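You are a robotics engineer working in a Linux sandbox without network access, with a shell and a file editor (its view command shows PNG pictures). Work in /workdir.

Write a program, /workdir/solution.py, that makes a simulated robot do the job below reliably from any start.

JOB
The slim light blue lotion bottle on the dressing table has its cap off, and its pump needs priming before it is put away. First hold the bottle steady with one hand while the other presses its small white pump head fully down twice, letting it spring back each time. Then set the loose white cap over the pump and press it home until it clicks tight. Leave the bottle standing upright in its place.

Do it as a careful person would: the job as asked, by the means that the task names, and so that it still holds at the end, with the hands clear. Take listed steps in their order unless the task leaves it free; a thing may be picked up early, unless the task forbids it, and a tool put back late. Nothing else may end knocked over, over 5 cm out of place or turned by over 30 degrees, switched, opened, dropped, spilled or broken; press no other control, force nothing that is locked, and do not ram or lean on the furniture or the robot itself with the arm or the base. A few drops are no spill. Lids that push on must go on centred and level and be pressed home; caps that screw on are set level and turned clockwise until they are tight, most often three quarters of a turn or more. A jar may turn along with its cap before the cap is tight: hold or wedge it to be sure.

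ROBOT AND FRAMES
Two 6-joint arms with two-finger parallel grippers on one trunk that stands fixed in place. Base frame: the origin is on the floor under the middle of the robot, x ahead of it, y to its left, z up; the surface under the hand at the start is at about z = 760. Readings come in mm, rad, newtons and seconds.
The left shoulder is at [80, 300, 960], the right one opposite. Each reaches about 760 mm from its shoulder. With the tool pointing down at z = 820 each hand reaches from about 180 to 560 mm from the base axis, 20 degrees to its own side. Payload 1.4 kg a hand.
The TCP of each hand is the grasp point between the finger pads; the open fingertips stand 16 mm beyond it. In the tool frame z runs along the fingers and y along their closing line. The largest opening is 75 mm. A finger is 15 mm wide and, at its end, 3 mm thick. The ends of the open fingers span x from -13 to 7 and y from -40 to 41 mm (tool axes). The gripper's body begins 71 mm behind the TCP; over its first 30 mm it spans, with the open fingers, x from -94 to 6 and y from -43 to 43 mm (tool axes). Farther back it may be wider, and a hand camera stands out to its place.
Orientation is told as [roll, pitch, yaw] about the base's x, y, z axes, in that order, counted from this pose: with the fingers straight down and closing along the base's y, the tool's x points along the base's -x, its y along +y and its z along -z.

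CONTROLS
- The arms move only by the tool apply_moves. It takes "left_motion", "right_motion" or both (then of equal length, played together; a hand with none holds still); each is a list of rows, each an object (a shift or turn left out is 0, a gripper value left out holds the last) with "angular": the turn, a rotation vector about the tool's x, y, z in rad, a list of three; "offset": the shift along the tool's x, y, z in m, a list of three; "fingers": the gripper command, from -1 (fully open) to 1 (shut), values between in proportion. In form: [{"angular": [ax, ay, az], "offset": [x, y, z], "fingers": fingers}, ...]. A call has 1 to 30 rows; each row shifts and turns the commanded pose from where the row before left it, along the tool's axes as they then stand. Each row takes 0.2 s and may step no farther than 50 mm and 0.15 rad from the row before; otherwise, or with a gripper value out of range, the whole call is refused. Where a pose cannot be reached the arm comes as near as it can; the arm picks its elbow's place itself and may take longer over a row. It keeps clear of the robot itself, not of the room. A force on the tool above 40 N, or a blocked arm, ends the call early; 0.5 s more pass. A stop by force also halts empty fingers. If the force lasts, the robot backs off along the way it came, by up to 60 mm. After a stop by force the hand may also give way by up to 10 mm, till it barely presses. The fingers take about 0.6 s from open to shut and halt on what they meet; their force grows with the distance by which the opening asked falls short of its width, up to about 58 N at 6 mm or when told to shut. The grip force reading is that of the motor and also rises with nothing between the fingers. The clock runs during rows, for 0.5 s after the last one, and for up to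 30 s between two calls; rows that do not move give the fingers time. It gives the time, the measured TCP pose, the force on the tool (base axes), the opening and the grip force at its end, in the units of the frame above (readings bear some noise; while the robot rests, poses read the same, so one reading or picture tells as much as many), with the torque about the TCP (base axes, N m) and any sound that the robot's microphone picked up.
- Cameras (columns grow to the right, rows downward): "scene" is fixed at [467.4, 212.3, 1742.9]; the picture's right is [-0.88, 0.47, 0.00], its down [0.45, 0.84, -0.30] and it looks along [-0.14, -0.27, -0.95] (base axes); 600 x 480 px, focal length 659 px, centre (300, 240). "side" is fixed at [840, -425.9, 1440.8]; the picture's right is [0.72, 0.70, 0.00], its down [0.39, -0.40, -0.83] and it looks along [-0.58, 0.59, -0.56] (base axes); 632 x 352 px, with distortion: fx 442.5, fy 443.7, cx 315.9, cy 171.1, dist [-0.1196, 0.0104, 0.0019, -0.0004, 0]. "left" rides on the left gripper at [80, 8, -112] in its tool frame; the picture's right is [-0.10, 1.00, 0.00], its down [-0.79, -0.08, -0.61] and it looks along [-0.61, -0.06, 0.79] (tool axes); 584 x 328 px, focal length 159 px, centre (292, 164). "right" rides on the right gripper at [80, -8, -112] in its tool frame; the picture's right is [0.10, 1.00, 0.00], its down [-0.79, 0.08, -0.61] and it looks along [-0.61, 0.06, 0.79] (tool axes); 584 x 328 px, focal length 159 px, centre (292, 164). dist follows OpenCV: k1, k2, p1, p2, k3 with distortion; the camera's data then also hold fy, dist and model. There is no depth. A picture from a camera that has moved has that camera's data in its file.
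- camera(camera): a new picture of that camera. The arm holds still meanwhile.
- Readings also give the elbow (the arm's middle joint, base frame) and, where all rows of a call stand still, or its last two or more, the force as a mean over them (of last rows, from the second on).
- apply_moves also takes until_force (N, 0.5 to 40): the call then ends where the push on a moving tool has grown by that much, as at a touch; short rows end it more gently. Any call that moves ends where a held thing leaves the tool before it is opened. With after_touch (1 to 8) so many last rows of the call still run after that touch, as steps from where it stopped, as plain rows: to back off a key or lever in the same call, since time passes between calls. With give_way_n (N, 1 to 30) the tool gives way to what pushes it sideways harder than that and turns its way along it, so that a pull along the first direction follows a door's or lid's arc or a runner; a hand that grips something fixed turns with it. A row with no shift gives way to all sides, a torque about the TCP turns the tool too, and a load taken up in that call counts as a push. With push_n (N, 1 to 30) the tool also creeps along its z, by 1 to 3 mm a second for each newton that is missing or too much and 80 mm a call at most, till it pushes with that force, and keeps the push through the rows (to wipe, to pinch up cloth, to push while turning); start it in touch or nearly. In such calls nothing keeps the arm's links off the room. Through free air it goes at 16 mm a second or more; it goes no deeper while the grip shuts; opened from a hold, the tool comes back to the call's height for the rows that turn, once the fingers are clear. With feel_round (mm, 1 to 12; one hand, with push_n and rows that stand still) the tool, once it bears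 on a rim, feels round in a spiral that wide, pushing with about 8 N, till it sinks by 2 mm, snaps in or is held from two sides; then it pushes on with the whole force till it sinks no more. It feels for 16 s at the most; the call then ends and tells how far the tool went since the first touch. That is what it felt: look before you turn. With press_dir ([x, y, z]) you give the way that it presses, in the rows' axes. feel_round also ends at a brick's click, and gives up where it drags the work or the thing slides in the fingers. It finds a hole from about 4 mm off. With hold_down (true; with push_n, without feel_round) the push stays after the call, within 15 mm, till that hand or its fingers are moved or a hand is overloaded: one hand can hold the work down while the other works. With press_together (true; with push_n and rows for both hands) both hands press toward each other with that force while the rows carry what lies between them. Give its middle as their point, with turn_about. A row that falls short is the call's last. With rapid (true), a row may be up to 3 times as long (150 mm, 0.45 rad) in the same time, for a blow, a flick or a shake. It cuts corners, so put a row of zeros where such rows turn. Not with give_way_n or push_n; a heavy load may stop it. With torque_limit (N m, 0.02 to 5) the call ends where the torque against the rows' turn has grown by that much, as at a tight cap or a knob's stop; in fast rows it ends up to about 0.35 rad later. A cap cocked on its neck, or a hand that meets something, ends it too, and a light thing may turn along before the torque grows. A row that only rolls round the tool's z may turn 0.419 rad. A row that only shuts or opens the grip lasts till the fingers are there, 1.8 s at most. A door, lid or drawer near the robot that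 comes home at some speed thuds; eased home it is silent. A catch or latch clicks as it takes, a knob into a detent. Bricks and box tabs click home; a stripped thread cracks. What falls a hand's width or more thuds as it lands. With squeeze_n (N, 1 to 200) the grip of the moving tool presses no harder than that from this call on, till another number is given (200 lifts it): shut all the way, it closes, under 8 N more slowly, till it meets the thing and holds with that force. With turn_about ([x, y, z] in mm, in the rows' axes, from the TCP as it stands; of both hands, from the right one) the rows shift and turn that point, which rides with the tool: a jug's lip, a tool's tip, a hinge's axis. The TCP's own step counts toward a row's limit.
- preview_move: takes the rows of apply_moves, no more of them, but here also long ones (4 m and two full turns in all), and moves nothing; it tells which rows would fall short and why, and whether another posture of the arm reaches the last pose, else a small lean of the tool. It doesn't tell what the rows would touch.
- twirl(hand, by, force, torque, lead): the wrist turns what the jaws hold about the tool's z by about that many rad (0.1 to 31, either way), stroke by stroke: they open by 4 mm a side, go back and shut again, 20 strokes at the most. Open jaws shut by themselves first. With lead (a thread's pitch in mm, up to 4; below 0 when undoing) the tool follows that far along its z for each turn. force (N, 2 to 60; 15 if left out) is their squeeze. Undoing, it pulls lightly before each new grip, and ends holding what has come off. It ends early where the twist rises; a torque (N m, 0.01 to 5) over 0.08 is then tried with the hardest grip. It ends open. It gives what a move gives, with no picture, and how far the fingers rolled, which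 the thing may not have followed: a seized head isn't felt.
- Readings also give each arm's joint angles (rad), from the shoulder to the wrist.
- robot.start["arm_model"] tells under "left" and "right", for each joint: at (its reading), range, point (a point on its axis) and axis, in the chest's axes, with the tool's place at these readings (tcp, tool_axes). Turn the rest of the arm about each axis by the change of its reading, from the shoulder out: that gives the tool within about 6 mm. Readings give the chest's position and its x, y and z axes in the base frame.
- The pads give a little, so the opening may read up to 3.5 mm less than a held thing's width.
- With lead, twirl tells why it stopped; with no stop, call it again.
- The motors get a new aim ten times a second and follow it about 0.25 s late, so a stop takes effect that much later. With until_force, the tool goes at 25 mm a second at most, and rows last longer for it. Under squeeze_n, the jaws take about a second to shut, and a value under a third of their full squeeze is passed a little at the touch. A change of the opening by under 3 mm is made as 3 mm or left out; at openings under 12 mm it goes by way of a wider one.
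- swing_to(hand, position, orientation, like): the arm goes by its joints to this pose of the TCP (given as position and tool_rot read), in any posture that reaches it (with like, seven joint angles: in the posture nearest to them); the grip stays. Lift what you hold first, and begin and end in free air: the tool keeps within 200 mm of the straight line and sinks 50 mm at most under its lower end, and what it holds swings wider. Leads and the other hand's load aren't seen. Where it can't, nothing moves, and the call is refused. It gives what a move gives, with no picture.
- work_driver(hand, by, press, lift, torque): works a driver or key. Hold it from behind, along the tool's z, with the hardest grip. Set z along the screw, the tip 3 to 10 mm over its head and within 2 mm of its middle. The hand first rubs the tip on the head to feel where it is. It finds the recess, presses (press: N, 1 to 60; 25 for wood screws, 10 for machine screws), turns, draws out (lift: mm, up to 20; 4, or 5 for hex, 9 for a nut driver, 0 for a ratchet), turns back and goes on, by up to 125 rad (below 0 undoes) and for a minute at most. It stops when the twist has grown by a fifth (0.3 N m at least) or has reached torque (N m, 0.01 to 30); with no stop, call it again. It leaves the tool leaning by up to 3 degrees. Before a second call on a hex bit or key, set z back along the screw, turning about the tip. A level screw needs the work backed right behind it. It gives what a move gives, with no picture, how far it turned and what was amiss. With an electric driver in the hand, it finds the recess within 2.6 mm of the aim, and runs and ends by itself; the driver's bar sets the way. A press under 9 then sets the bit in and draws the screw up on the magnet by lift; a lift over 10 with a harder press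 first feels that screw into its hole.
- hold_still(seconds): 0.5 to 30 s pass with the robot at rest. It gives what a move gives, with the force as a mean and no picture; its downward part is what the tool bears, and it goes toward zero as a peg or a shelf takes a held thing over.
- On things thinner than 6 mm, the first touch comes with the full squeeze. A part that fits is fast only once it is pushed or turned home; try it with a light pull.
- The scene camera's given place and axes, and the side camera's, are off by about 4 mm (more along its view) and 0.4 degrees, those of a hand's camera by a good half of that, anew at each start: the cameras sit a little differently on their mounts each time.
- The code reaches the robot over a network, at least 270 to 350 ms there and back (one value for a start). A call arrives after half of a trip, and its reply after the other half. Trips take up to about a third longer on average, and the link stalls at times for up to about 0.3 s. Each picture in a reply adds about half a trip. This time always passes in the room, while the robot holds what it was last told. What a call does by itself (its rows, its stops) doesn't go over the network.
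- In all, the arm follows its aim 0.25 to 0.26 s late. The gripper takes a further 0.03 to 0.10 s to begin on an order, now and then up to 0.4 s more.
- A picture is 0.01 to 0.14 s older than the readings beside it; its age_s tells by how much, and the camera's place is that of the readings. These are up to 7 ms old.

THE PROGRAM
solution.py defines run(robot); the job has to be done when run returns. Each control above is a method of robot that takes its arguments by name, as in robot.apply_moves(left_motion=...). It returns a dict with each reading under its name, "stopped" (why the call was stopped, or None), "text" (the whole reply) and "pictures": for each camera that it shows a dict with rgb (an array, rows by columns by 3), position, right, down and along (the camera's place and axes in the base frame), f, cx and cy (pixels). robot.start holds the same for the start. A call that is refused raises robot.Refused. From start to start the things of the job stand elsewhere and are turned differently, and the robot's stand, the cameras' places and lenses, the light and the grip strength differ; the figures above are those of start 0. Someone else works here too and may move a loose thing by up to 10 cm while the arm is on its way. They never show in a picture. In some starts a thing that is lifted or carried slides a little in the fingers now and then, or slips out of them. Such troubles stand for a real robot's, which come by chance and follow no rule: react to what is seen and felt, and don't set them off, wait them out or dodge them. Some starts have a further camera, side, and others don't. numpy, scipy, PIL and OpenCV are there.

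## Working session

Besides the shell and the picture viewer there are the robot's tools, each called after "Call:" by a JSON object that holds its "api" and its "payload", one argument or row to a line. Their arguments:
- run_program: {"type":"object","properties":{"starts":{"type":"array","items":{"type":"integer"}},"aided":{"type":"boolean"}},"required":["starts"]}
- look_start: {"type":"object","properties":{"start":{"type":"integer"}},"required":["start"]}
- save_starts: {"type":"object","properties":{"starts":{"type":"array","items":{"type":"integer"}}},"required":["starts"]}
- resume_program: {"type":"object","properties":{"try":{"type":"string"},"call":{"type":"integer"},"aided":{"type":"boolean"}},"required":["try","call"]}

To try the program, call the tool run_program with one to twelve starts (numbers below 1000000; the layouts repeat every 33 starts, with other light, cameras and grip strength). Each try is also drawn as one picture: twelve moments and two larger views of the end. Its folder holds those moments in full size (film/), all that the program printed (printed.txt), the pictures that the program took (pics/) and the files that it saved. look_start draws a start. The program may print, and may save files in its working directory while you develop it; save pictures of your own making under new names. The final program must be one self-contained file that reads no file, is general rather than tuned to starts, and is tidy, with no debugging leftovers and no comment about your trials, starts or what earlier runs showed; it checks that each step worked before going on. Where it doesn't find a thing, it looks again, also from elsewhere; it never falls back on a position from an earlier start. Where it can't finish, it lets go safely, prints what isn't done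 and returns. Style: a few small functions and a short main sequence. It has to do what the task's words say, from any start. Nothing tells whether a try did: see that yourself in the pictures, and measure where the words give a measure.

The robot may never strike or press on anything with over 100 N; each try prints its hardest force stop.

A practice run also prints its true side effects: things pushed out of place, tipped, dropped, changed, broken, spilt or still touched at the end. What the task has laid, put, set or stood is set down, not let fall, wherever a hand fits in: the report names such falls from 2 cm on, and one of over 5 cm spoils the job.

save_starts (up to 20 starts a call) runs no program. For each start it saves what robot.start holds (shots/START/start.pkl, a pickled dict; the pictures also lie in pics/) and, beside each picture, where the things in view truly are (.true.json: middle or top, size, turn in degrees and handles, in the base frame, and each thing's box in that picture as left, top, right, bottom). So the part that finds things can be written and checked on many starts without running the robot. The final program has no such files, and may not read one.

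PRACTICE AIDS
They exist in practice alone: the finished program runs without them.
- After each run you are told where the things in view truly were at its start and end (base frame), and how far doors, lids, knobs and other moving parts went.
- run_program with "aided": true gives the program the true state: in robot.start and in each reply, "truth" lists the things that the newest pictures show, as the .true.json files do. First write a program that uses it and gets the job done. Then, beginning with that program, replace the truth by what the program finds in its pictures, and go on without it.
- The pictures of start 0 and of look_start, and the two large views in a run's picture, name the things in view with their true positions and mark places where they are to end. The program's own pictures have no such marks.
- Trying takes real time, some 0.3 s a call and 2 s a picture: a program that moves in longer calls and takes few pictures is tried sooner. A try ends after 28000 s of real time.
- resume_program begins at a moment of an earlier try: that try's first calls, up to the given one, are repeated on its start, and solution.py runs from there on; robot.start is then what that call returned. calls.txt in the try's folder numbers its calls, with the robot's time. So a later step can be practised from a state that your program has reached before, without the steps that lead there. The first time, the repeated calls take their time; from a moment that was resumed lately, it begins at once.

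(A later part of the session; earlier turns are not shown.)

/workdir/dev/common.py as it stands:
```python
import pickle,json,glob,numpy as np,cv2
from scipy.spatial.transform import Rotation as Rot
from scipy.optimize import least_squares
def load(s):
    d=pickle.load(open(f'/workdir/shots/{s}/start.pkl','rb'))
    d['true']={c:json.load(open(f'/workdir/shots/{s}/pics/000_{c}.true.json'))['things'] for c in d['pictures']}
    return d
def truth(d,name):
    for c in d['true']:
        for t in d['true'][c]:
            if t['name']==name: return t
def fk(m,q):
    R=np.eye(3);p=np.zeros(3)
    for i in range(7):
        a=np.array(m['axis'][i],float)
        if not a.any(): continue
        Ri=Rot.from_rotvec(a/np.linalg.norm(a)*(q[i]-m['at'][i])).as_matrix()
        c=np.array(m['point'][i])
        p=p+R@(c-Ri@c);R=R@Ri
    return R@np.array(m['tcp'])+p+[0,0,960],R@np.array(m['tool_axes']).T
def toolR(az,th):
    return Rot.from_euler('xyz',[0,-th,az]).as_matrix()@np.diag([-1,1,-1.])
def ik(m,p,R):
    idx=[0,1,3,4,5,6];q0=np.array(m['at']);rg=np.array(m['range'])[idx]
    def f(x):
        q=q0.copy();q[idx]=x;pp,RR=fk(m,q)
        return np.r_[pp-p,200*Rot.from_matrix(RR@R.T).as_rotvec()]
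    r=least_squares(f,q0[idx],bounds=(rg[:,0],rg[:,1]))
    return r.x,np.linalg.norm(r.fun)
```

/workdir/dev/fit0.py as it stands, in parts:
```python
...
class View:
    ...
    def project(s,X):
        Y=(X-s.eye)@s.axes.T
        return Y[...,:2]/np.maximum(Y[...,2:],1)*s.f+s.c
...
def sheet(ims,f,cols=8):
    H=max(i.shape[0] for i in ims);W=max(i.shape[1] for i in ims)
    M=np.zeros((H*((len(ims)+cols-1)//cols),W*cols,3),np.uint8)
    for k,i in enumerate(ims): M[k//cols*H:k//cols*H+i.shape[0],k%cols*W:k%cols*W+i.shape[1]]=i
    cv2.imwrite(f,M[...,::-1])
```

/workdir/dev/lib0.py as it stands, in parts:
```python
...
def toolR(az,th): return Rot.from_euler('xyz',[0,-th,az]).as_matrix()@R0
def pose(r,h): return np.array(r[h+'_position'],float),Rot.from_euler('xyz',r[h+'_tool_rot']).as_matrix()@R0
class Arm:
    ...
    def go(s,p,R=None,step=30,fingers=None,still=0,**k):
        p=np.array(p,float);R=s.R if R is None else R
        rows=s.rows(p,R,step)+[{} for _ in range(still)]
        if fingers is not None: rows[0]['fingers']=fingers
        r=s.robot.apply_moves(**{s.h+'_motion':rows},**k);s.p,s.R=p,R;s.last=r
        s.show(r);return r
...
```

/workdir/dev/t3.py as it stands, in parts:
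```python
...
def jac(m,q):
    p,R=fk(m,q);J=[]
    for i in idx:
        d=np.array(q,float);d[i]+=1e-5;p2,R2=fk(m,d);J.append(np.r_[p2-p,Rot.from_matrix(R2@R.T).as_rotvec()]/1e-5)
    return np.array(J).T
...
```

View /tmp/a.png

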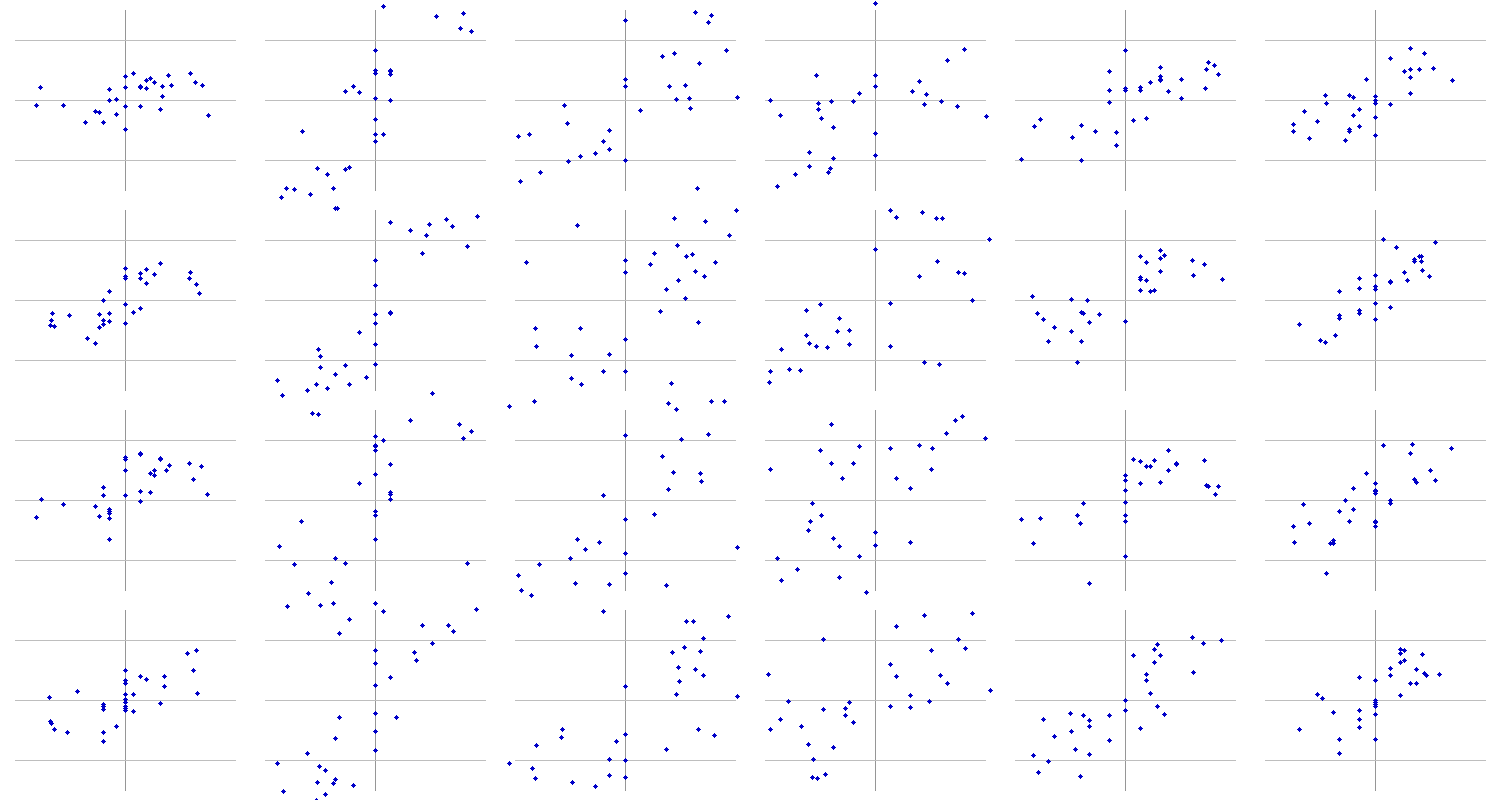

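```bash
cd /workdir/dev; cat > t4.py <<'E'
from common import *
np.set_printoptions(precision=2,suppress=True,linewidth=200)
R0=np.diag([-1.,1,-1]);idx=[0,1,3,4,5,6]
exec(open('t3.py').read().split('IM=')[0].split('idx=[0,1,3,4,5,6]')[1])
for s in(0,10):
    log,M=pickle.load(open(f'../runs/006_start{s}/log.pkl','rb'))
    for h in('left','right'):
        m=M[h];n=0
        for hh,tag,pc,Rc,r in log:
            if hh!=h: continue
            if r['stopped']: break
            n+=1
            if tag=='press' or (s==0 and h=='left' and 5<n<14):
                q=np.array(r[h+'_joint angles']);p=np.array(r[h+'_position']);R=Rot.from_euler('xyz',r[h+'_tool_rot']).as_matrix()@R0
                J=jac(m,q);qc,_=ik(m,pc,Rc);qm,_=ik(m,p,R)
                print(s,h[0],tag[0],(1000*(qc-qm)).round(),-J.T@np.r_[np.array(r[h+'_mean force'])/1000,r[h+'_ft_torque']],r[h+'_mean force'],r[h+'_ft_torque'])
E
python3 t4.py
```

```text
0 l s [ 2. -7. -7.  3.  2.  5.] [-0.   -0.66 -0.8  -0.4  -0.06  0.06] [-1.33, 0.72, -1.62] [0.0, -0.07, -0.03]
0 l b [  4.  14. -14.   9.   5.  -6.] [ 0.18 -0.68 -1.33 -1.15 -0.04 -0.02] [-3.88, 2.26, -1.76] [-0.04, -0.01, 0.02]
0 l s [ 2. 12. -6. -1.  3. -3.] [ 0.13 -1.44 -2.35 -2.12  0.01 -0.01] [-7.07, 3.81, -3.41] [-0.06, 0.03, -0.02]
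0 l s [ 2.  2. -0. -1.  3. -1.] [ 0.33  0.53  0.73  0.58 -0.06  0.06] [2.29, -0.34, 1.25] [-0.02, 0.04, -0.05]
0 l s [  4.   8. -10.   4.   5.   1.] [ 0.2   0.28  0.12 -0.04 -0.06 -0.01] [-0.1, 0.44, 0.57] [0.0, 0.02, 0.02]
0 l b [ -1.  -5. -15.  19.  -3.  -2.] [-0.07  1.28  2.58  2.44  0.03  0.04] [8.26, -4.37, 3.35] [0.02, -0.05, 0.0]
0 l s [  3.  14. -12.   7.   2.  -0.] [ 0.29  0.27 -0.07 -0.31 -0.08  0.02] [-0.92, 1.13, 0.49] [0.02, 0.04, -0.01]
0 l s [ 0.  1.  0. -2. -4.  0.] [ 0.06  1.12  1.45  1.13 -0.03  0.02] [3.81, -1.86, 2.83] [0.08, 0.03, 0.01]
0 l p [ -0.  24.  11. -23.  -6.  -3.] [-0.09  2.03  0.79  0.3   0.01 -0.03] [-1.77, 0.14, 5.44] [0.05, 0.11, 0.04]
0 l p [  1.  45.  10. -31.  -4.  -3.] [-0.24  3.65  0.52  0.17  0.09 -0.07] [-6.51, 0.92, 10.98] [0.03, 0.11, 0.05]
0 l p [  1.  67.   7. -33.   1.  -3.] [ 0.06  5.61  0.55  0.26  0.05 -0.04] [-10.7, 2.69, 17.15] [-0.01, 0.11, 0.0]
0 l p [  3.  86.   4. -30.  11.  -2.] [-0.02  6.89  0.23  0.25  0.18 -0.09] [-14.75, 3.56, 21.6] [-0.08, 0.11, -0.03]
0 r p [  1.  56.   5. -35.  11.  -0.] [ 0.32  5.2   0.96  0.21  0.09 -0.09] [-8.63, -1.28, 15.9] [-0.1, 0.31, -0.08]
0 r p [  2.  79.   5. -47.  19.  -2.] [ 0.22  6.84  0.96  0.16  0.29 -0.11] [-12.35, -1.59, 21.46] [-0.1, 0.47, 0.0]
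0 r p [  3. 102.   1. -54.  27.  -3.] [ 0.52  8.52  0.77  0.12  0.34 -0.15] [-16.79, -2.59, 27.31] [-0.11, 0.56, -0.01]
0 r p [  6. 125.  -1. -66.  33.  -5.] [ 0.66 10.27  0.91  0.31  0.42 -0.16] [-20.51, -3.19, 32.73] [-0.14, 0.55, -0.02]
10 l p [ -1.  28.  10. -20.  -5.  -1.] [-0.26  2.62  0.62  0.19  0.06 -0.03] [-3.81, 0.26, 7.61] [0.07, 0.13, 0.04]
10 l p [ -2.  49.   4. -18.  -5.  -2.] [-0.12  4.14  0.78  0.3   0.04 -0.03] [-6.62, 1.26, 12.19] [0.05, 0.15, 0.03]
10 l p [ -2.  70.   3. -22.  -6.  -1.] [-0.13  5.5   0.48  0.23  0.05 -0.04] [-10.81, 2.21, 16.94] [0.05, 0.14, 0.04]
10 l p [-5. 86. -3. -4. -8. -3.] [-0.06  6.83  0.29  0.34  0.05 -0.03] [-14.46, 3.31, 21.29] [0.03, 0.11, 0.02]
10 l p [-3. 97. -7. 24. -6. -3.] [-0.29  7.94  0.3   0.61  0.13 -0.05] [-17.08, 3.4, 24.57] [0.04, 0.12, 0.03]
10 r p [ 0. 10. -1. -0. -1. -2.] [-0.05  1.09  0.76  0.34  0.03 -0.03] [0.27, 0.2, 2.46] [-0.01, 0.05, -0.03]
10 r p [-1. 24. -2.  2. -3. -4.] [-0.02  1.98  0.46  0.21  0.01 -0.06] [-2.76, 0.05, 5.9] [-0.08, 0.07, -0.11]
10 r p [-2. 41. -5. 10. -3. -5.] [ 0.02  3.47  0.36  0.27  0.13 -0.09] [-6.51, -0.42, 10.85] [-0.03, 0.03, -0.08]
10 r p [ 1. 58. -7. 19.  7. -6.] [ 0.01  4.69  0.21  0.39  0.24 -0.08] [-9.88, -0.76, 14.89] [-0.03, -0.05, -0.05]
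10 r p [ -0.  70. -15.  53.  13.  -7.] [ 0.06  5.6  -0.32  0.42  0.31 -0.07] [-13.84, -1.24, 18.49] [-0.04, -0.11, -0.04]
10 r p [ -2.  96. -10.  25.  13.  -7.] [ 0.09  7.04 -0.15 -0.37  0.1   0.  ] [-13.65, -1.38, 26.25] [-0.63, 1.94, 0.0]
10 r p [ 11.  96. -10.  26.  11.  10.] [ 1.27  6.73 -0.39 -0.16 -0.09  0.25] [-14.57, -4.65, 24.52] [-0.34, 1.29, 0.29]
10 r p [-20.  95.  -8.  27.  -5. -26.] [-1.45  6.67 -0.39 -0.77  0.28 -0.35] [-13.12, 2.99, 26.27] [-0.91, 2.47, -0.46]
10 r p [ 13.  94. -10.  27.  13.   4.] [ 1.34  6.9  -0.93 -0.2  -0.04  0.18] [-17.33, -4.87, 25.31] [-0.24, 0.94, 0.23]
10 r p [-18.  93.  -5.  25.  -1. -34.] [-1.22  6.36 -0.73 -0.64  0.3  -0.35] [-14.5, 2.4, 24.75] [-0.74, 1.83, -0.45]
```

```bash
cd /workdir; cat dev/lib0.py - > solution.py <<'E'
def run(robot):
    L=Arm(robot,'left');log=[]
    def shot():
        r=robot.camera(camera='scene');log.append(dict(pic=r['pictures']['scene'],pose=pose(L.last,'left')))
    sc=robot.start['pictures']['scene'];c=sc['position']+sc['along']*520
    L.go(L.p+[0,0,120])
    R=toolR(np.radians(-40),np.radians(90));p=c+R[:,2]*70+[60,0,0]
    L.go(p,R,step=20);shot()
    R2=R@Rot.from_euler('z',np.pi/2).as_matrix()
    L.go(p+R2[:,0]*20,R2);shot()
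    L.go(p,R);R2=R@Rot.from_euler('z',-np.pi/2).as_matrix()
    L.go(p+R2[:,0]*20,R2);shot()
    L.go(p,R,fingers=1);shot()
    pickle.dump(log,open('log.pkl','wb'))
E
```

```text
(no output)
```

Call:
{"api": "run_program", "payload": {
  "starts": [0],
  "aided": true
}}

```text
start 0: the program ran to its end; ended at 23 s after 10 calls; force stops 0; side effects: none; picture: runs/007_start0/film.png
truly, at the start (base frame, mm): face lotion bottle middle [477.0, 45.0, 818.0], turned -167.0 degrees; face lotion bottle pump middle [477.0, 45.0, 886.0], slid to -0.0 (shut 0.0, open 4.0); face lotion bottle cap middle [490.0, 100.0, 775.0], turned -90.0 degrees; expired clay mask jar lid middle [690.0, 240.0, 798.0], turned -90.0 degrees; honey cream jar lid middle [675.0, 415.0, 797.0], turned -75.0 degrees; expired clay mask jar middle [690.0, 240.0, 781.0], turned -90.0 degrees; honey cream jar middle [675.0, 415.0, 780.0], turned -75.0 degrees; aloe cream jar lid middle [710.0, 330.0, 803.0], turned -15.0 degrees; aloe cream jar middle [710.0, 330.0, 782.0], turned -15.0 degrees; lip balm stick cap middle [690.0, 160.0, 816.0], turned -90.0 degrees; lip balm stick middle [690.0, 160.0, 792.0], turned -90.0 degrees; shea butter jar lid middle [728.0, 389.0, 795.0], turned -16.0 degrees; shea butter jar middle [728.0, 389.0, 779.0], turned -16.0 degrees; give-away box middle [750.0, -270.0, 805.0], turned -92.0 degrees; enzyme mask jar lid middle [752.0, 294.0, 783.0], turned 5.0 degrees; lip balm stick cap middle [710.0, 110.0, 816.0], turned -70.0 degrees
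truly, at the end (base frame, mm): face lotion bottle middle [477.0, 45.0, 818.0], turned -167.0 degrees; face lotion bottle pump middle [477.0, 45.0, 886.0], slid to -0.0 (shut 0.0, open 4.0); give-away box middle [750.0, -270.0, 805.0], turned -92.0 degrees; face lotion bottle cap middle [490.0, 100.0, 775.0], turned -90.0 degrees; square bin middle [740.0, -30.0, 787.0], turned -87.0 degrees
truly, parts that move: face lotion bottle pump slides from 0 (shut) to 4 (open) mm: -0 at the start, -0 to -0 on the way, -0 at the end
```

```bash
cd /workdir/dev; cat > t5.py <<'E'
from fit0 import *
import pickle
log=pickle.load(open('../runs/007_start0/log.pkl','rb'));ims=[]
for k,e in enumerate(log[:3]):
    v=View(e['pic']);p,R=e['pose']
    z=np.arange(-260,40,.5);a=np.arange(-140,120,.5)
    if k in(1,2):
        sg=np.sign((v.eye-p)@R[:,1]);X=p+z[:,None,None]*R[:,2]+a[None,:,None]*R[:,0]+sg*38*R[:,1]
    else: X=p+z[:,None,None]*R[:,2]+a[None,:,None]*R[:,1]-40*R[:,0]
    uv=v.project(X).astype(np.float32);im=cv2.remap(v.rgb,uv[...,0],uv[...,1],cv2.INTER_CUBIC)
    im=(255*(im/255.)**.55).astype(np.uint8)
    for g in range(-260,40,20):
        for b in range(-140,120,20): cv2.circle(im,((b+140)*2,(g+260)*2),1 if g or b else 3,(255,0,0),-1)
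        cv2.putText(im,str(g),(0,(g+260)*2+4),0,.35,(255,255,0))
    for b in range(-120,120,40): cv2.putText(im,str(b),((b+140)*2-10,595),0,.35,(255,255,0))
    ims.append(im);print((v.eye-p)@R)
sheet(ims,'/tmp/a.png',3)
E
python3 t5.py
```

```text
[-493.27058164  112.97820969 -143.06899534]
[  90.36158184  498.78621511 -155.36005324]
[-134.95311659 -495.36546895 -153.51742082]
```

View /tmp/a.png

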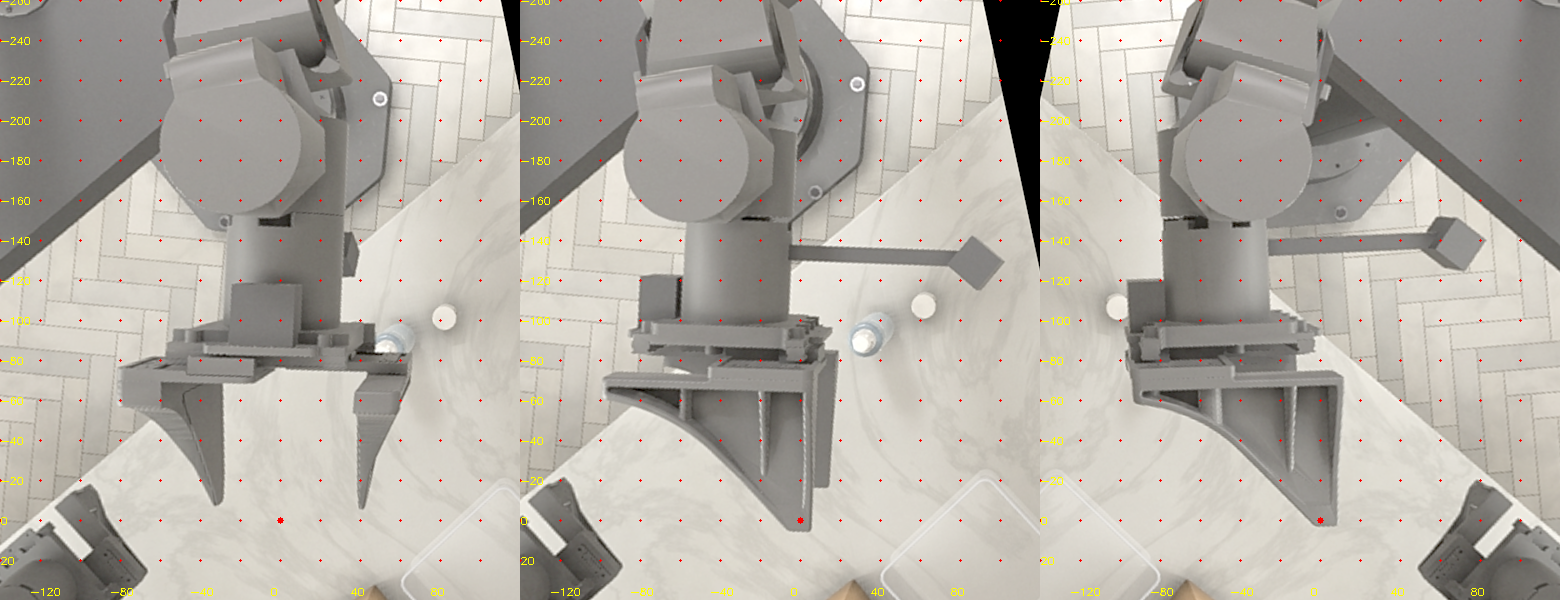

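```bash
cd /workdir/dev; cat > t6.py <<'E'
from common import *
from scipy.spatial import cKDTree
np.set_printoptions(precision=0,suppress=True,linewidth=200)
def cloud(opening):
    P=[]
    for z in np.arange(16,-71,-3):
        far=np.interp(z,[-49,-44,-32,16],[-94,-75,-50,-6]);th=np.interp(z,[-50,16],[24,3])
        for x in np.linspace(far,8,int((8-far)/4)+2):
            for y in(0,th): P+=[(x,s*(opening/2+y),z) for s in(1,-1)]
    P+=[(x,y,z) for x in np.linspace(-90,6,13) for y in np.linspace(-45,45,12) for z in(-71,-90)]
    for z,r in((-110,30),(-130,30),(-150,45),(-180,50),(-210,50)): P+=[(-44+r*np.cos(a),r*np.sin(a),z) for a in np.arange(0,6.28,.25)]
    P+=[(86+x,y,-120+z) for x,z in((14,0),(-14,0),(0,14),(0,-14)) for y in(-18,0,18)]+[(x,0,-123) for x in range(-10,80,8)]
    return np.array(P)
daz=np.arange(60,181,15);print(daz)
for thh,zh in((65,54),(70,66),(75,78),(80,90)):
    H=cKDTree(cloud(33)@toolR(0,np.radians(thh)).T+[-5,0,zh])
    for nm,op,th,z,sh in(('press',0,15,None,0),('press',0,30,None,0),('press',0,45,None,0),('cap',25,35,133,3),('cap',25,50,133,3),('cap',25,60,133,3)):
        o=[]
        for a in daz:
            R=toolR(np.radians(a),np.radians(th));u=np.array([np.cos(np.radians(a)),np.sin(np.radians(a)),0])
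            p=np.array([0,0,129])-R@[5,0,16]-2*u if z is None else np.array([0,0,z])-sh*u
            o.append(H.query(cloud(op)@R.T+p)[0].min())
        print(thh,nm,th,np.array(o))
E
python3 t6.py
python3 - <<'E'
from common import *
ims=[]
for c in('left','right'):
    A=np.array([load(s)['pictures'][c]['rgb'] for s in range(40)]).astype(float)
    ims.append(cv2.resize(np.median(A,0)[120:240,170:415].astype(np.uint8),None,fx=4,fy=4,interpolation=cv2.INTER_CUBIC))
cv2.imwrite('/tmp/a.png',np.hstack(ims)[...,::-1])
E
```

```text
[ 60  75  90 105 120 135 150 165 180]
65 press 15 [6. 3. 1. 1. 1. 1. 1. 0. 4.]
65 press 30 [1. 1. 1. 2. 5. 7. 4. 4. 7.]
65 press 45 [ 1.  1.  1.  3.  6.  8. 10. 10. 10.]
65 cap 35 [1. 1. 1. 0. 1. 1. 1. 1. 2.]
65 cap 50 [1. 1. 1. 1. 1. 1. 1. 0. 1.]
65 cap 60 [1. 1. 0. 1. 0. 1. 1. 1. 1.]
70 press 15 [10.  5.  3.  1.  0.  2.  2.  1.  2.]
70 press 30 [ 1.  1.  3.  6.  9. 10. 10.  8.  6.]
70 press 45 [ 1.  0.  1.  8. 12. 14. 14. 14. 17.]
70 cap 35 [0. 0. 1. 1. 1. 1. 0. 1. 5.]
70 cap 50 [1. 1. 0. 1. 1. 1. 1. 4. 6.]
70 cap 60 [0. 1. 1. 1. 1. 2. 5. 5. 5.]
75 press 15 [10.  5.  8.  7.  2.  3.  2.  6.  1.]
75 press 30 [ 1.  3.  6. 10. 11. 15. 14. 10. 11.]
75 press 45 [ 0.  1.  5. 15. 18. 19. 20. 20. 21.]
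75 cap 35 [1. 1. 0. 1. 1. 2. 1. 4. 4.]
75 cap 50 [1. 1. 1. 1. 3. 4. 4. 4. 5.]
75 cap 60 [1. 0. 1. 1. 3. 4. 5. 4. 5.]
80 press 15 [11.  9. 14.  9.  5.  2.  5.  6.  2.]
80 press 30 [ 1.  7. 13. 15. 15. 16. 16. 15. 17.]
80 press 45 [ 1.  2. 12. 14. 15. 16. 17. 18. 18.]
80 cap 35 [1. 1. 1. 1. 1. 2. 2. 2. 2.]
80 cap 50 [0. 1. 1. 2. 1. 2. 2. 2. 2.]
80 cap 60 [1. 1. 1. 1. 2. 2. 2. 2. 2.]
```

View /tmp/a.png

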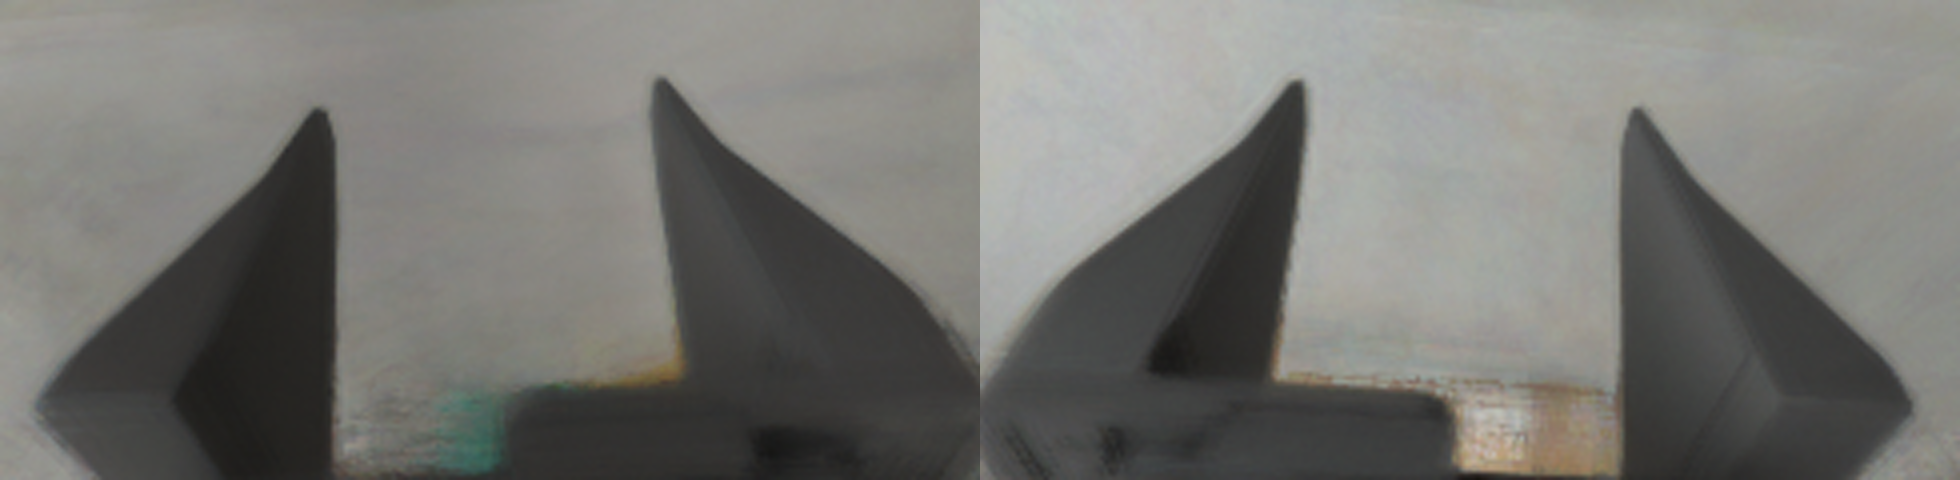

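```bash
cd /workdir; mkdir -p src; cat > src/a_head.py <<'E'
"""Prime the pump of the lotion bottle twice, then put its cap on.

Lengths are in mm, forces in N, angles in rad unless named otherwise.
"""
from collections import namedtuple

import cv2
import numpy as np
from scipy import ndimage
from scipy.spatial.transform import Rotation

UP = np.array([0.0, 0.0, 1.0])
TABLE_Z = 760.0


class Trouble(Exception):
    """A step did not work."""


def unit(v):
    return v / np.linalg.norm(v, axis=-1, keepdims=True)


def turn(rotvec):
    return cv2.Rodrigues(np.asarray(rotvec, float))[0]


def rotvec(matrix):
    return Rotation.from_matrix(matrix).as_rotvec()


def heading(azimuth):
    return np.array([np.cos(azimuth), np.sin(azimuth), 0.0])


def grid(*axes):
    return np.stack(np.meshgrid(*axes, indexing="ij"), -1).reshape(-1, len(axes))


def span(half, step):
    return np.arange(-(half // step), half // step + 1) * step


E
cat > src/b_vision.py <<'E'
# ---------------------------------------------------------------- seeing

# A round thing is told by its lines (kind, radius, height, second height or edge rounding,
# colour: 1 blue inside, -1 blue outside) and by the solids that hide them (radius, from, to).
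Shape = namedtuple("Shape", "middle lines solids")
BOTTLE = Shape(70, [
    ("side", 16.6, 5, 100, 1), ("foot", 16.6, 0, 3.5, 1), ("top", 16.6, 107, 4, 1),
    ("front", 10.6, 107.2, 0, -1), ("side", 10.6, 109, 115, 0), ("side", 7.5, 122, 131, 0),
    ("top", 7.5, 133, 1, 0), ("front", 7.5, 120.4, 0, 0),
    ("ring", 16.6, 83.8, 0, 0), ("ring", 16.6, 80, 0, 0), ("ring", 16.6, 15.4, 0, 0),
], [(15.8, 2, 105.5), (10, 105, 116.5), (6.8, 121, 132)])
CAP = Shape(15, [
    ("side", 12.5, 2, 28, 0), ("foot", 12.5, 0, 0, 0), ("top", 12.5, 30, 1, 0), ("brim", 12.3, 29.8, 0, 0),
], [(11.5, 1, 29)])
Fit = namedtuple("Fit", "foot axis support")


class View:
    """A picture as brightness and blueness, with the pose of its camera."""

    def __init__(self, picture):
        self.eye = np.array(picture["position"], float)
        self.axes = np.array([picture["right"], picture["down"], picture["along"]], float)
        self.f = picture["f"]
        self.centre = np.array([picture["cx"], picture["cy"]]) - 0.5
        log = np.log(picture["rgb"].astype(np.float32) + 15)
        self.light = log.mean(2)
        blue = log[..., 2] - log[..., 0]
        self.blue = blue - np.median(blue)

    def project(self, points):
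        local = (points - self.eye) @ self.axes.T
        return local[..., :2] / np.maximum(local[..., 2:], 1) * self.f + self.centre

    def shows(self, pixels):
        return ((pixels > 3) & (pixels < np.array(self.light.shape[::-1]) - 4)).all(-1)


def sample(image, pixels):
    return ndimage.map_coordinates(image, [pixels[..., 1], pixels[..., 0]], order=1, mode="nearest")


def line_points(line, eye):
    """Points and outward normals of one line, in a frame whose x-z plane holds the eye."""
    kind, radius, z, extra, _ = line
    if kind == "side":
        c = min(radius / eye[0], 0.5)
        where = grid([-1, 1], np.linspace(z, extra, int((extra - z) / 2) + 1))
        normals = np.c_[np.full(len(where), c), where[:, 0] * np.sqrt(1 - c * c), np.zeros(len(where))]
        return radius * normals + where[:, 1:] * UP, normals
    outward = -1 if kind == "foot" else 1
    behind = kind in ("top", "foot") and outward * (eye[2] - z) > 0
    angles = np.linspace(-1.3, 1.3, 4 * round(radius / 3.5)) + np.pi * behind
    radial = np.c_[np.cos(angles), np.sin(angles), 0 * angles]
    core = (radius - extra) * radial + (z - outward * extra) * UP
    normals = unit(np.cross(core - eye, np.cross(UP, radial)))
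    normals *= np.sign(normals[:, 2:] * outward)
    return core + extra * normals, normals


def outline(view, shape, foot, axis):
    """The visible points of a shape's lines, their normals and the line that each belongs to."""
    height = (view.eye - foot) @ axis
    toward = view.eye - foot - height * axis
    eye = np.array([np.linalg.norm(toward), 0, height])
    frame = np.array([unit(toward), np.cross(axis, unit(toward)), axis])
    parts = [line_points(line, eye) for line in shape.lines]
    points, normals = (np.vstack(column) for column in zip(*parts))
    owner = np.repeat(np.arange(len(parts)), [len(part[0]) for part in parts])
    rays = points + np.linspace(1, 45, 23)[:, None, None] * unit(eye - points)
    seen = np.ones(len(points), bool)
    for radius, low, high in shape.solids:
        inside = (np.hypot(rays[..., 0], rays[..., 1]) < radius) & (rays[..., 2] > low) & (rays[..., 2] < high)
        seen &= ~inside.any(0)
    return foot + points[seen] @ frame, normals[seen] @ frame, owner[seen]


def blue_contrast(view, points, normals, owner, shifts):
    """For each shift, how much bluer it is within the bottle's outline than around it."""
    colour = np.array([line[4] for line in BOTTLE.lines])[owner]
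    blue = cv2.GaussianBlur(np.clip(view.blue, 0, 0.25), (0, 0), 0.7)
    score = np.zeros(len(shifts))
    for pick, weight in (((owner == 0) & (np.arange(len(owner)) % 4 == 0), 0.6), ((owner > 0) & (colour != 0), 0.4)):
        step = 3 * normals[pick] * colour[pick, None]
        inner, outer = (view.project(shifts[:, None] + points[pick] + s * step) for s in (-1, 1))
        valid = view.shows(inner) & view.shows(outer)
        gain = (sample(blue, inner) - sample(blue, outer)) * valid
        score += weight * gain.sum(1) / np.maximum(valid.sum(1), 0.5 * pick.sum() + 1)
    return score / 0.25


def edge_contrast(view, points, normals, owner, shifts):
    """For each shift, how well edges run along the outline, with nothing but plain shades beside it."""
    light = cv2.GaussianBlur(view.light, (0, 0), 0.8)
    dx, dy = (cv2.Sobel(light, cv2.CV_32F, *order, scale=1 / 8) for order in ((1, 0), (0, 1)))
    damp = np.hypot(dx, dy) + 0.012
    across = unit(normals @ view.axes[:2].T)
    pixels = view.project(shifts[:, None] + points)
    dx, dy = sample(dx / damp, pixels), sample(dy / damp, pixels)
    along = np.abs(dx * across[:, 1] - dy * across[:, 0])
    return ((np.abs(dx * across[:, 0] + dy * across[:, 1]) - along) * view.shows(pixels)).mean(1)


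def find_edges(view, pixels, across, is_ring, reach):
    """How far from each pixel the nearest strong edge (or thin bright ring) lies, and how clear it is."""
    steps = np.arange(-reach - 1, reach + 1.01, 0.25)
    probes = (pixels[:, None, None] + steps[:, None, None] * across[:, None, None]
              + np.array([[-1], [0], [1]]) * (across[:, ::-1] * [1, -1])[:, None, None])
    light, blue = sample(view.light, probes).mean(2), sample(view.blue, probes).mean(2)

    def slope(profile, order):
        return ndimage.gaussian_filter1d(profile, 2.4, order=order, mode="nearest") * 4 ** order

    strength = np.where(is_ring[:, None], np.maximum(-slope(light - light.mean(1, keepdims=True), 2), 0),
                        np.hypot(slope(light, 1), 1.5 * slope(blue, 1)))
    before, here, after, steps = strength[:, :-2], strength[:, 1:-1], strength[:, 2:], steps[1:-1]
    peaks = (here >= before) & (here > after) & (np.abs(steps) <= reach)
    best = np.arange(len(pixels)), (peaks * np.sqrt(here) * np.exp(-0.5 * (steps / reach) ** 2)).argmax(1)
    bend = np.minimum(before[best] - 2 * here[best] + after[best], -1e-9)
    offset = steps[best[1]] + np.clip(0.125 * (before[best] - after[best]) / bend, -0.25, 0.25)
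    return offset, peaks[best] * here[best] / (here[best] + 0.02)


def refine(view, shape, foot, axis, lean_doubt, reaches=(3, 2, 1.5, 1.5, 1.2)):
    """Fit the place and the lean of a round thing to the edges near its outline."""
    prior_axis, stiffness = axis, np.diag(np.r_[[1 / 30] * 3, [1 / lean_doubt] * 2]) ** 2
    rings = np.array([line[0] == "ring" for line in shape.lines])
    for reach in reaches:
        points, normals, owner = outline(view, shape, foot, axis)
        pixels, across = view.project(points), unit(normals @ view.axes[:2].T)
        offset, weight = find_edges(view, pixels, across, rings[owner], reach)
        shown = view.shows(pixels)
        middle = foot + shape.middle * axis
        leans = unit(np.cross(axis, [[1, 0, 0], [0, 1, 0]]))
        motions = [*np.eye(3), *(np.cross(lean, points - middle) for lean in leans)]
        slopes = np.stack([((view.project(points + 1e-3 * m) - pixels) * across).sum(1) * 1e3 for m in motions], 1)
        prior, change = np.r_[0, 0, 0, leans @ np.cross(axis, prior_axis)], np.zeros(5)
        for _ in range(8):
            trust = shown * weight / (1 + ((offset - slopes @ change) / max(0.3, reach / 4)) ** 2) / 0.6 ** 2
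            change = np.linalg.solve(slopes.T @ (trust[:, None] * slopes) + stiffness,
                                     slopes.T @ (trust * offset) + stiffness @ prior)
        axis = turn(change[3:] @ leans) @ axis
        foot = middle + change[:3] - shape.middle * axis
    agree = shown & (np.abs(offset - slopes @ change) < 0.5) & (weight > 0.3)
    return Fit(foot, axis, agree.sum() / max(shown.sum(), len(shown) / 2))


E
cat > dev/t7.py <<'E'
import sys,time
exec(open('/workdir/src/a_head.py').read()+open('/workdir/src/b_vision.py').read())
from common import *
np.set_printoptions(precision=2,suppress=True,linewidth=200)
def survey(view,shape,contrast,step):
    out=[]
    sh=grid(span(40,step),span(40,step),[0])
    for c in grid(np.arange(320,720,80),np.arange(-320,321,80),[TABLE_Z]):
        if not view.shows(view.project(c+sh)).any(): continue
        s=contrast(view,*outline(view,shape,c,UP),sh);out.append((s.max(),c+sh[s.argmax()]))
    return sorted(out,key=lambda x:-x[0])
for s in range(40):
    d=load(s);v=View(d['pictures']['scene']);t=time.time();o=[]
    for shape,con,step,n in((BOTTLE,blue_contrast,3,'face lotion bottle'),(CAP,edge_contrast,1.5,'face lotion bottle cap')):
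        T=np.array(truth(d,n)['centre'][:2]);r=survey(v,shape,con,step)
        good=[x for x in r if np.linalg.norm(x[1][:2]-T)<20];bad=[x for x in r if np.linalg.norm(x[1][:2]-T)>=20]
        o.append(f"{good[0][0]:.2f} {good[0][1][:2]-T} vs {bad[0][0]:.2f} {bad[0][1][:2].round()}" if good else 'NONE')
    print(s,' | '.join(o),round(time.time()-t,1))
E
cd dev; python3 t7.py
```

```text
0 0.37 [ 3. -1.] vs 0.21 [332. 335.] | 0.81 [3.5 1. ] vs 0.59 [482.  32.] 1.5
1 0.37 [16.  0.] vs 0.21 [679. 323.] | 0.71 [ 5.  -0.5] vs 0.50 [482.  39.] 1.5
2 0.35 [16. -1.] vs 0.24 [643. 284.] | 0.68 [2.5 4.5] vs 0.47 [ 402. -150.] 1.5
3 0.34 [  9. -10.] vs 0.28 [637. 276.] | 0.66 [-4. -6.] vs 0.43 [468. -92.] 1.5
4 0.14 [-7.  6.] vs 0.29 [ 542. -190.] | 0.67 [12.5 -9. ] vs 0.48 [ 554. -201.] 1.6
5 0.41 [16.  8.] vs 0.07 [376. 359.] | 0.73 [3.5 4. ] vs 0.44 [626. 134.] 1.5
6 0.42 [ 2. -2.] vs 0.24 [679. 326.] | 0.77 [-2.5 -2. ] vs 0.49 [607.  72.] 1.5
7 0.44 [1. 3.] vs 0.40 [643. 281.] | 0.69 [-2.5  3. ] vs 0.52 [575.  21.] 1.5
8 0.40 [10.  1.] vs 0.33 [643. 228.] | 0.72 [-1. -3.] vs 0.46 [575.  -4.] 1.6
9 0.40 [-12. -10.] vs 0.33 [519. -41.] | 0.67 [-8.5 -9. ] vs 0.45 [533. -44.] 1.6
10 0.37 [7. 0.] vs 0.17 [676. 323.] | 0.73 [-1.   2.5] vs 0.53 [527.  15.] 1.6
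11 NONE | 0.70 [ 3.5 -1.5] vs 0.46 [ 334. -139.] 1.5
12 0.33 [19.  1.] vs 0.34 [649. 338.] | 0.68 [7. 4.] vs 0.56 [483. -27.] 1.5
13 NONE | 0.64 [ 2.  -1.5] vs 0.39 [ 438. -334.] 1.5
14 0.32 [ 3. -2.] vs 0.16 [326. 344.] | 0.70 [-5.5  4.5] vs 0.42 [540. -27.] 1.5
15 0.43 [5. 6.] vs 0.30 [634. 273.] | 0.66 [-4.  0.] vs 0.52 [421. -21.] 1.5
16 0.40 [-1.  7.] vs 0.17 [519. 101.] | 0.77 [-5.5  7. ] vs 0.53 [570.  88.] 1.6
17 0.33 [14. -7.] vs 0.08 [329. 356.] | 0.68 [3.5 0. ] vs 0.54 [536. -78.] 1.5
18 0.42 [ 4. -6.] vs 0.17 [ 447. -121.] | 0.78 [ 2. -6.] vs 0.72 [444. -90.] 1.5
19 0.40 [2. 1.] vs 0.26 [590.  39.] | 0.67 [0.5 1.5] vs 0.44 [612.  30.] 1.5
20 0.36 [-14. -13.] vs 0.10 [356. 302.] | 0.73 [-5.5 -3. ] vs 0.41 [361. 260.] 1.4
21 0.40 [-3. -3.] vs 0.27 [679. 320.] | 0.73 [-7.  -3.5] vs 0.58 [452. -83.] 1.6
22 0.37 [-1.  3.] vs 0.23 [679. 237.] | 0.64 [-4.   4.5] vs 0.41 [342. 311.] 1.5
23 0.38 [-2. -5.] vs 0.11 [364.  39.] | 0.66 [-5.5 -3.5] vs 0.48 [442. 250.] 1.5
24 0.43 [-2.  6.] vs 0.12 [527. -15.] | 0.69 [-7.   1.5] vs 0.60 [516.   9.] 1.5
25 0.35 [ 6. -4.] vs 0.24 [679. 279.] | 0.63 [-8.5 -1.5] vs 0.43 [442.  -2.] 1.5
26 0.35 [-2. -9.] vs 0.27 [495. 261.] | 0.65 [-2.5 -6. ] vs 0.49 [504. 231.] 1.4
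27 0.41 [6. 7.] vs 0.17 [679. 270.] | 0.75 [5. 6.] vs 0.47 [608.  33.] 1.5
28 0.30 [ 9. -7.] vs 0.33 [652. 279.] | 0.77 [ 7. -6.] vs 0.47 [ 384. -126.] 1.5
29 0.41 [ 7. -2.] vs 0.24 [679. 276.] | 0.69 [-7.  -1.5] vs 0.56 [428. -60.] 1.5
30 0.26 [ 3. -8.] vs 0.15 [ 584. -201.] | 0.65 [ 3.5 -6. ] vs 0.41 [ 560. -163.] 1.3
31 0.41 [-10.  -3.] vs 0.15 [679. 323.] | 0.72 [-13.   -3.5] vs 0.56 [294.  50.] 1.5
32 0.38 [5. 6.] vs 0.35 [649. 290.] | 0.70 [4.  7.5] vs 0.49 [556.   6.] 1.5
33 0.46 [-3. -1.] vs 0.21 [679. 323.] | 0.72 [-5.5 -0.5] vs 0.43 [489.  39.] 1.5
34 0.38 [19.  2.] vs 0.20 [679. 317.] | 0.67 [ 9.5 -0.5] vs 0.43 [ 452. -292.] 1.5
35 0.40 [-5.  2.] vs 0.36 [646. 279.] | 0.75 [1. 3.] vs 0.49 [ 358. -145.] 1.4
36 0.46 [-2. -1.] vs 0.34 [640. 276.] | 0.70 [-4.  -1.5] vs 0.67 [436. -68.] 1.6
37 0.38 [ 7. -3.] vs 0.11 [ 542. -207.] | 0.79 [ 2. -3.] vs 0.57 [ 551. -181.] 1.7
38 0.41 [13. 11.] vs 0.10 [676. 293.] | 0.76 [-4.  4.] vs 0.47 [634. 140.] 1.7
39 0.46 [ -1. -11.] vs 0.22 [679. 302.] | 0.77 [-1.  -9.5] vs 0.52 [ 427. -268.] 1.7
```

```bash
cd /workdir/dev; cat > t8.py <<'E'
exec(open('/workdir/src/a_head.py').read()+open('/workdir/src/b_vision.py').read())
from common import *
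rows=[[],[],[]]
for s in(4,11,13,9,12,30,0,8):
    d=load(s);v=View(d['pictures']['scene']);T=np.r_[truth(d,'face lotion bottle')['centre'][:2],760]
    c=v.project(T+[0,0,60]).astype(int);sl=np.s_[c[1]-40:c[1]+40,c[0]-35:c[0]+35]
    lg=np.log(d['pictures']['scene']['rgb']+15.);g=lg[...,2]-lg[...,1];g-=np.median(g)
    for r,im in zip(rows,(d['pictures']['scene']['rgb'],np.repeat(np.clip(v.blue*400+60,0,255)[...,None],3,2),np.repeat(np.clip(g*800+60,0,255)[...,None],3,2))):
        r.append(cv2.resize(im[sl].astype(np.uint8),None,fx=3,fy=3,interpolation=cv2.INTER_NEAREST))
cv2.imwrite('/tmp/a.png',np.vstack([np.hstack(r) for r in rows])[...,::-1])
E
python3 t8.py
```

```text
(no output)
```

View /tmp/a.png

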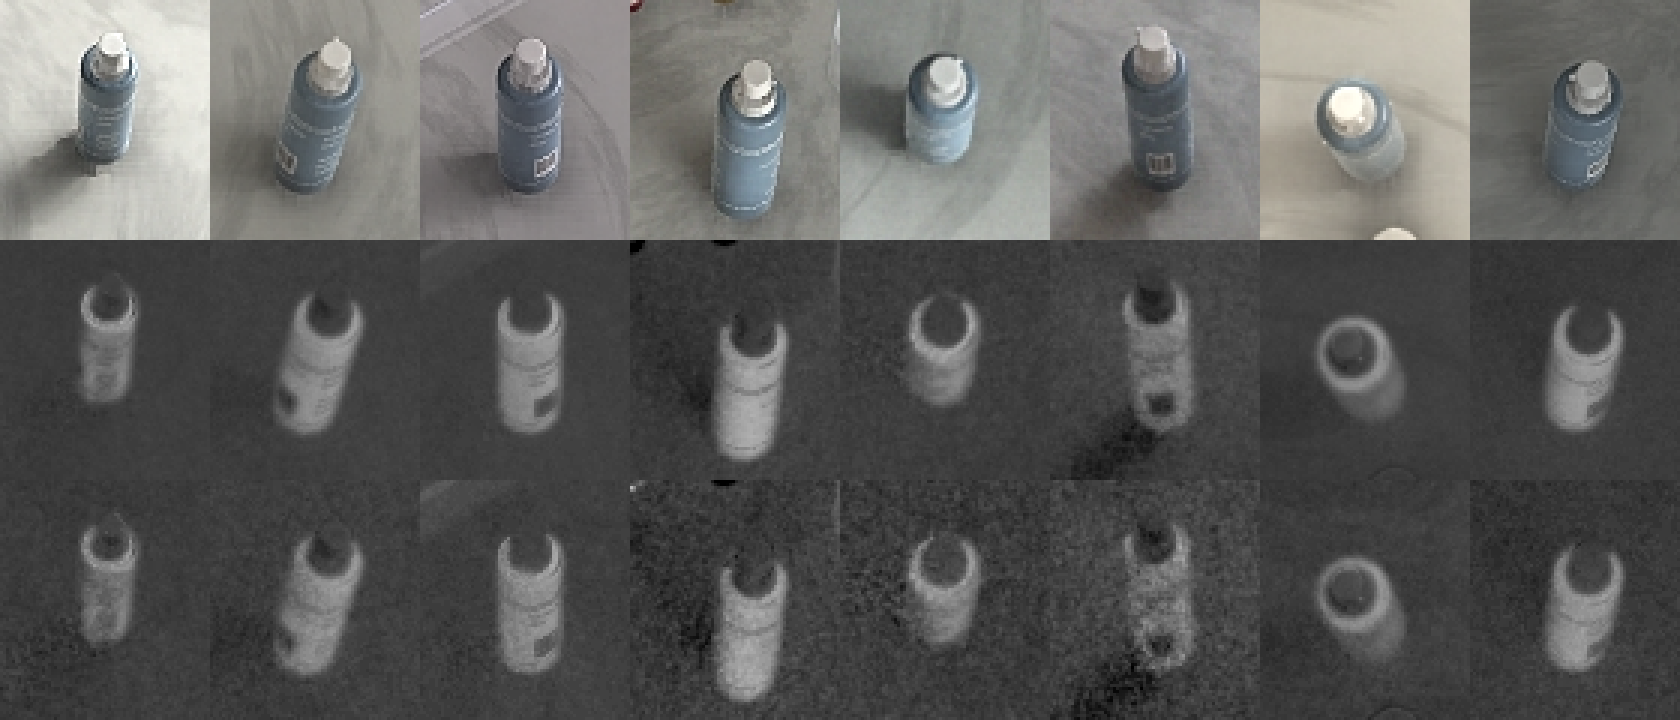

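```bash
cd /workdir; python3 - <<'E'
s=open('src/b_vision.py').read()
s=s.replace('("front", 10.6, 107.2, 0, -1)','("front", 10.6, 107.2, 0, 1)').replace("colour: 1 blue inside, -1 blue outside)","1 if it borders the blue body)")
s=s.replace("""        blue = log[..., 2] - log[..., 0]
        self.blue = blue - np.median(blue)
""","""        over_red, over_green = (tint - np.median(tint) for tint in (log[..., 2] - log[..., i] for i in (0, 1)))
        self.blue = np.minimum(over_red, 3 * over_green + 0.05)
""")
s=s.replace("step = 3 * normals[pick] * colour[pick, None]","step = 3.5 * normals[pick]").replace("np.clip(view.blue, 0, 0.25)","np.clip(view.blue, 0, 0.22)").replace("score / 0.25","score / 0.22")
open('src/b_vision.py','w').write(s)
E
cd dev; python3 t7.py | cut -d'|' -f1 | paste - - | column -t -s$'\t'
cat > t9.py <<'E'
exec(open('/workdir/src/a_head.py').read()+open('/workdir/src/b_vision.py').read())
from common import *
np.set_printoptions(precision=2,suppress=True,linewidth=200)
R0=np.diag([-1.,1,-1])
def tip(view,guess):
    off=grid(span(9,.25),span(9,.25));g=np.exp(sample(view.light,guess+off))
    lo,hi=np.percentile(g,[4,70]);dark=off[g<(lo+hi)/2]
    top=np.percentile(dark[:,1],1);end=dark[dark[:,1]<top+3]
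    return guess+[end[:,0].mean(),top]
for c in('left','right'):
    O=[]
    for s in range(40):
        d=load(s);v=View(d['pictures'][c]);p=np.array(d[c+'_position']);R=Rot.from_euler('xyz',d[c+'_tool_rot']).as_matrix()@R0
        T=p+np.array([[7,-39,16],[7,39,16]])@R.T;g=v.project(T)
        uv=np.array([tip(v,x+[0,3]) for x in g]);O.append((uv-g).ravel())
    O=np.array(O);print(c,O.mean(0),O.std(0),'sep',(O[:,2]-O[:,0]).std(),'dv',(O[:,3]-O[:,1]).std(),abs(O-O.mean(0)).max(0),(v.eye-p)@R)
E
python3 t9.py
```

```text
left [0.19 1.83 1.38 1.71] [2.04 1.2  1.86 1.3 ] sep 1.7812738572590452 dv 0.27240752444637056 [6.37 2.92 4.31 2.79] [  78.64    8.63 -111.74]
right [-0.76  2.12  0.42  2.09] [1.55 1.56 1.57 1.48] sep 1.3043087079316635 dv 0.3064121955695467 [3.82 3.88 3.25 3.91] [  79.47   -7.79 -112.15]bash: column: command not found
```

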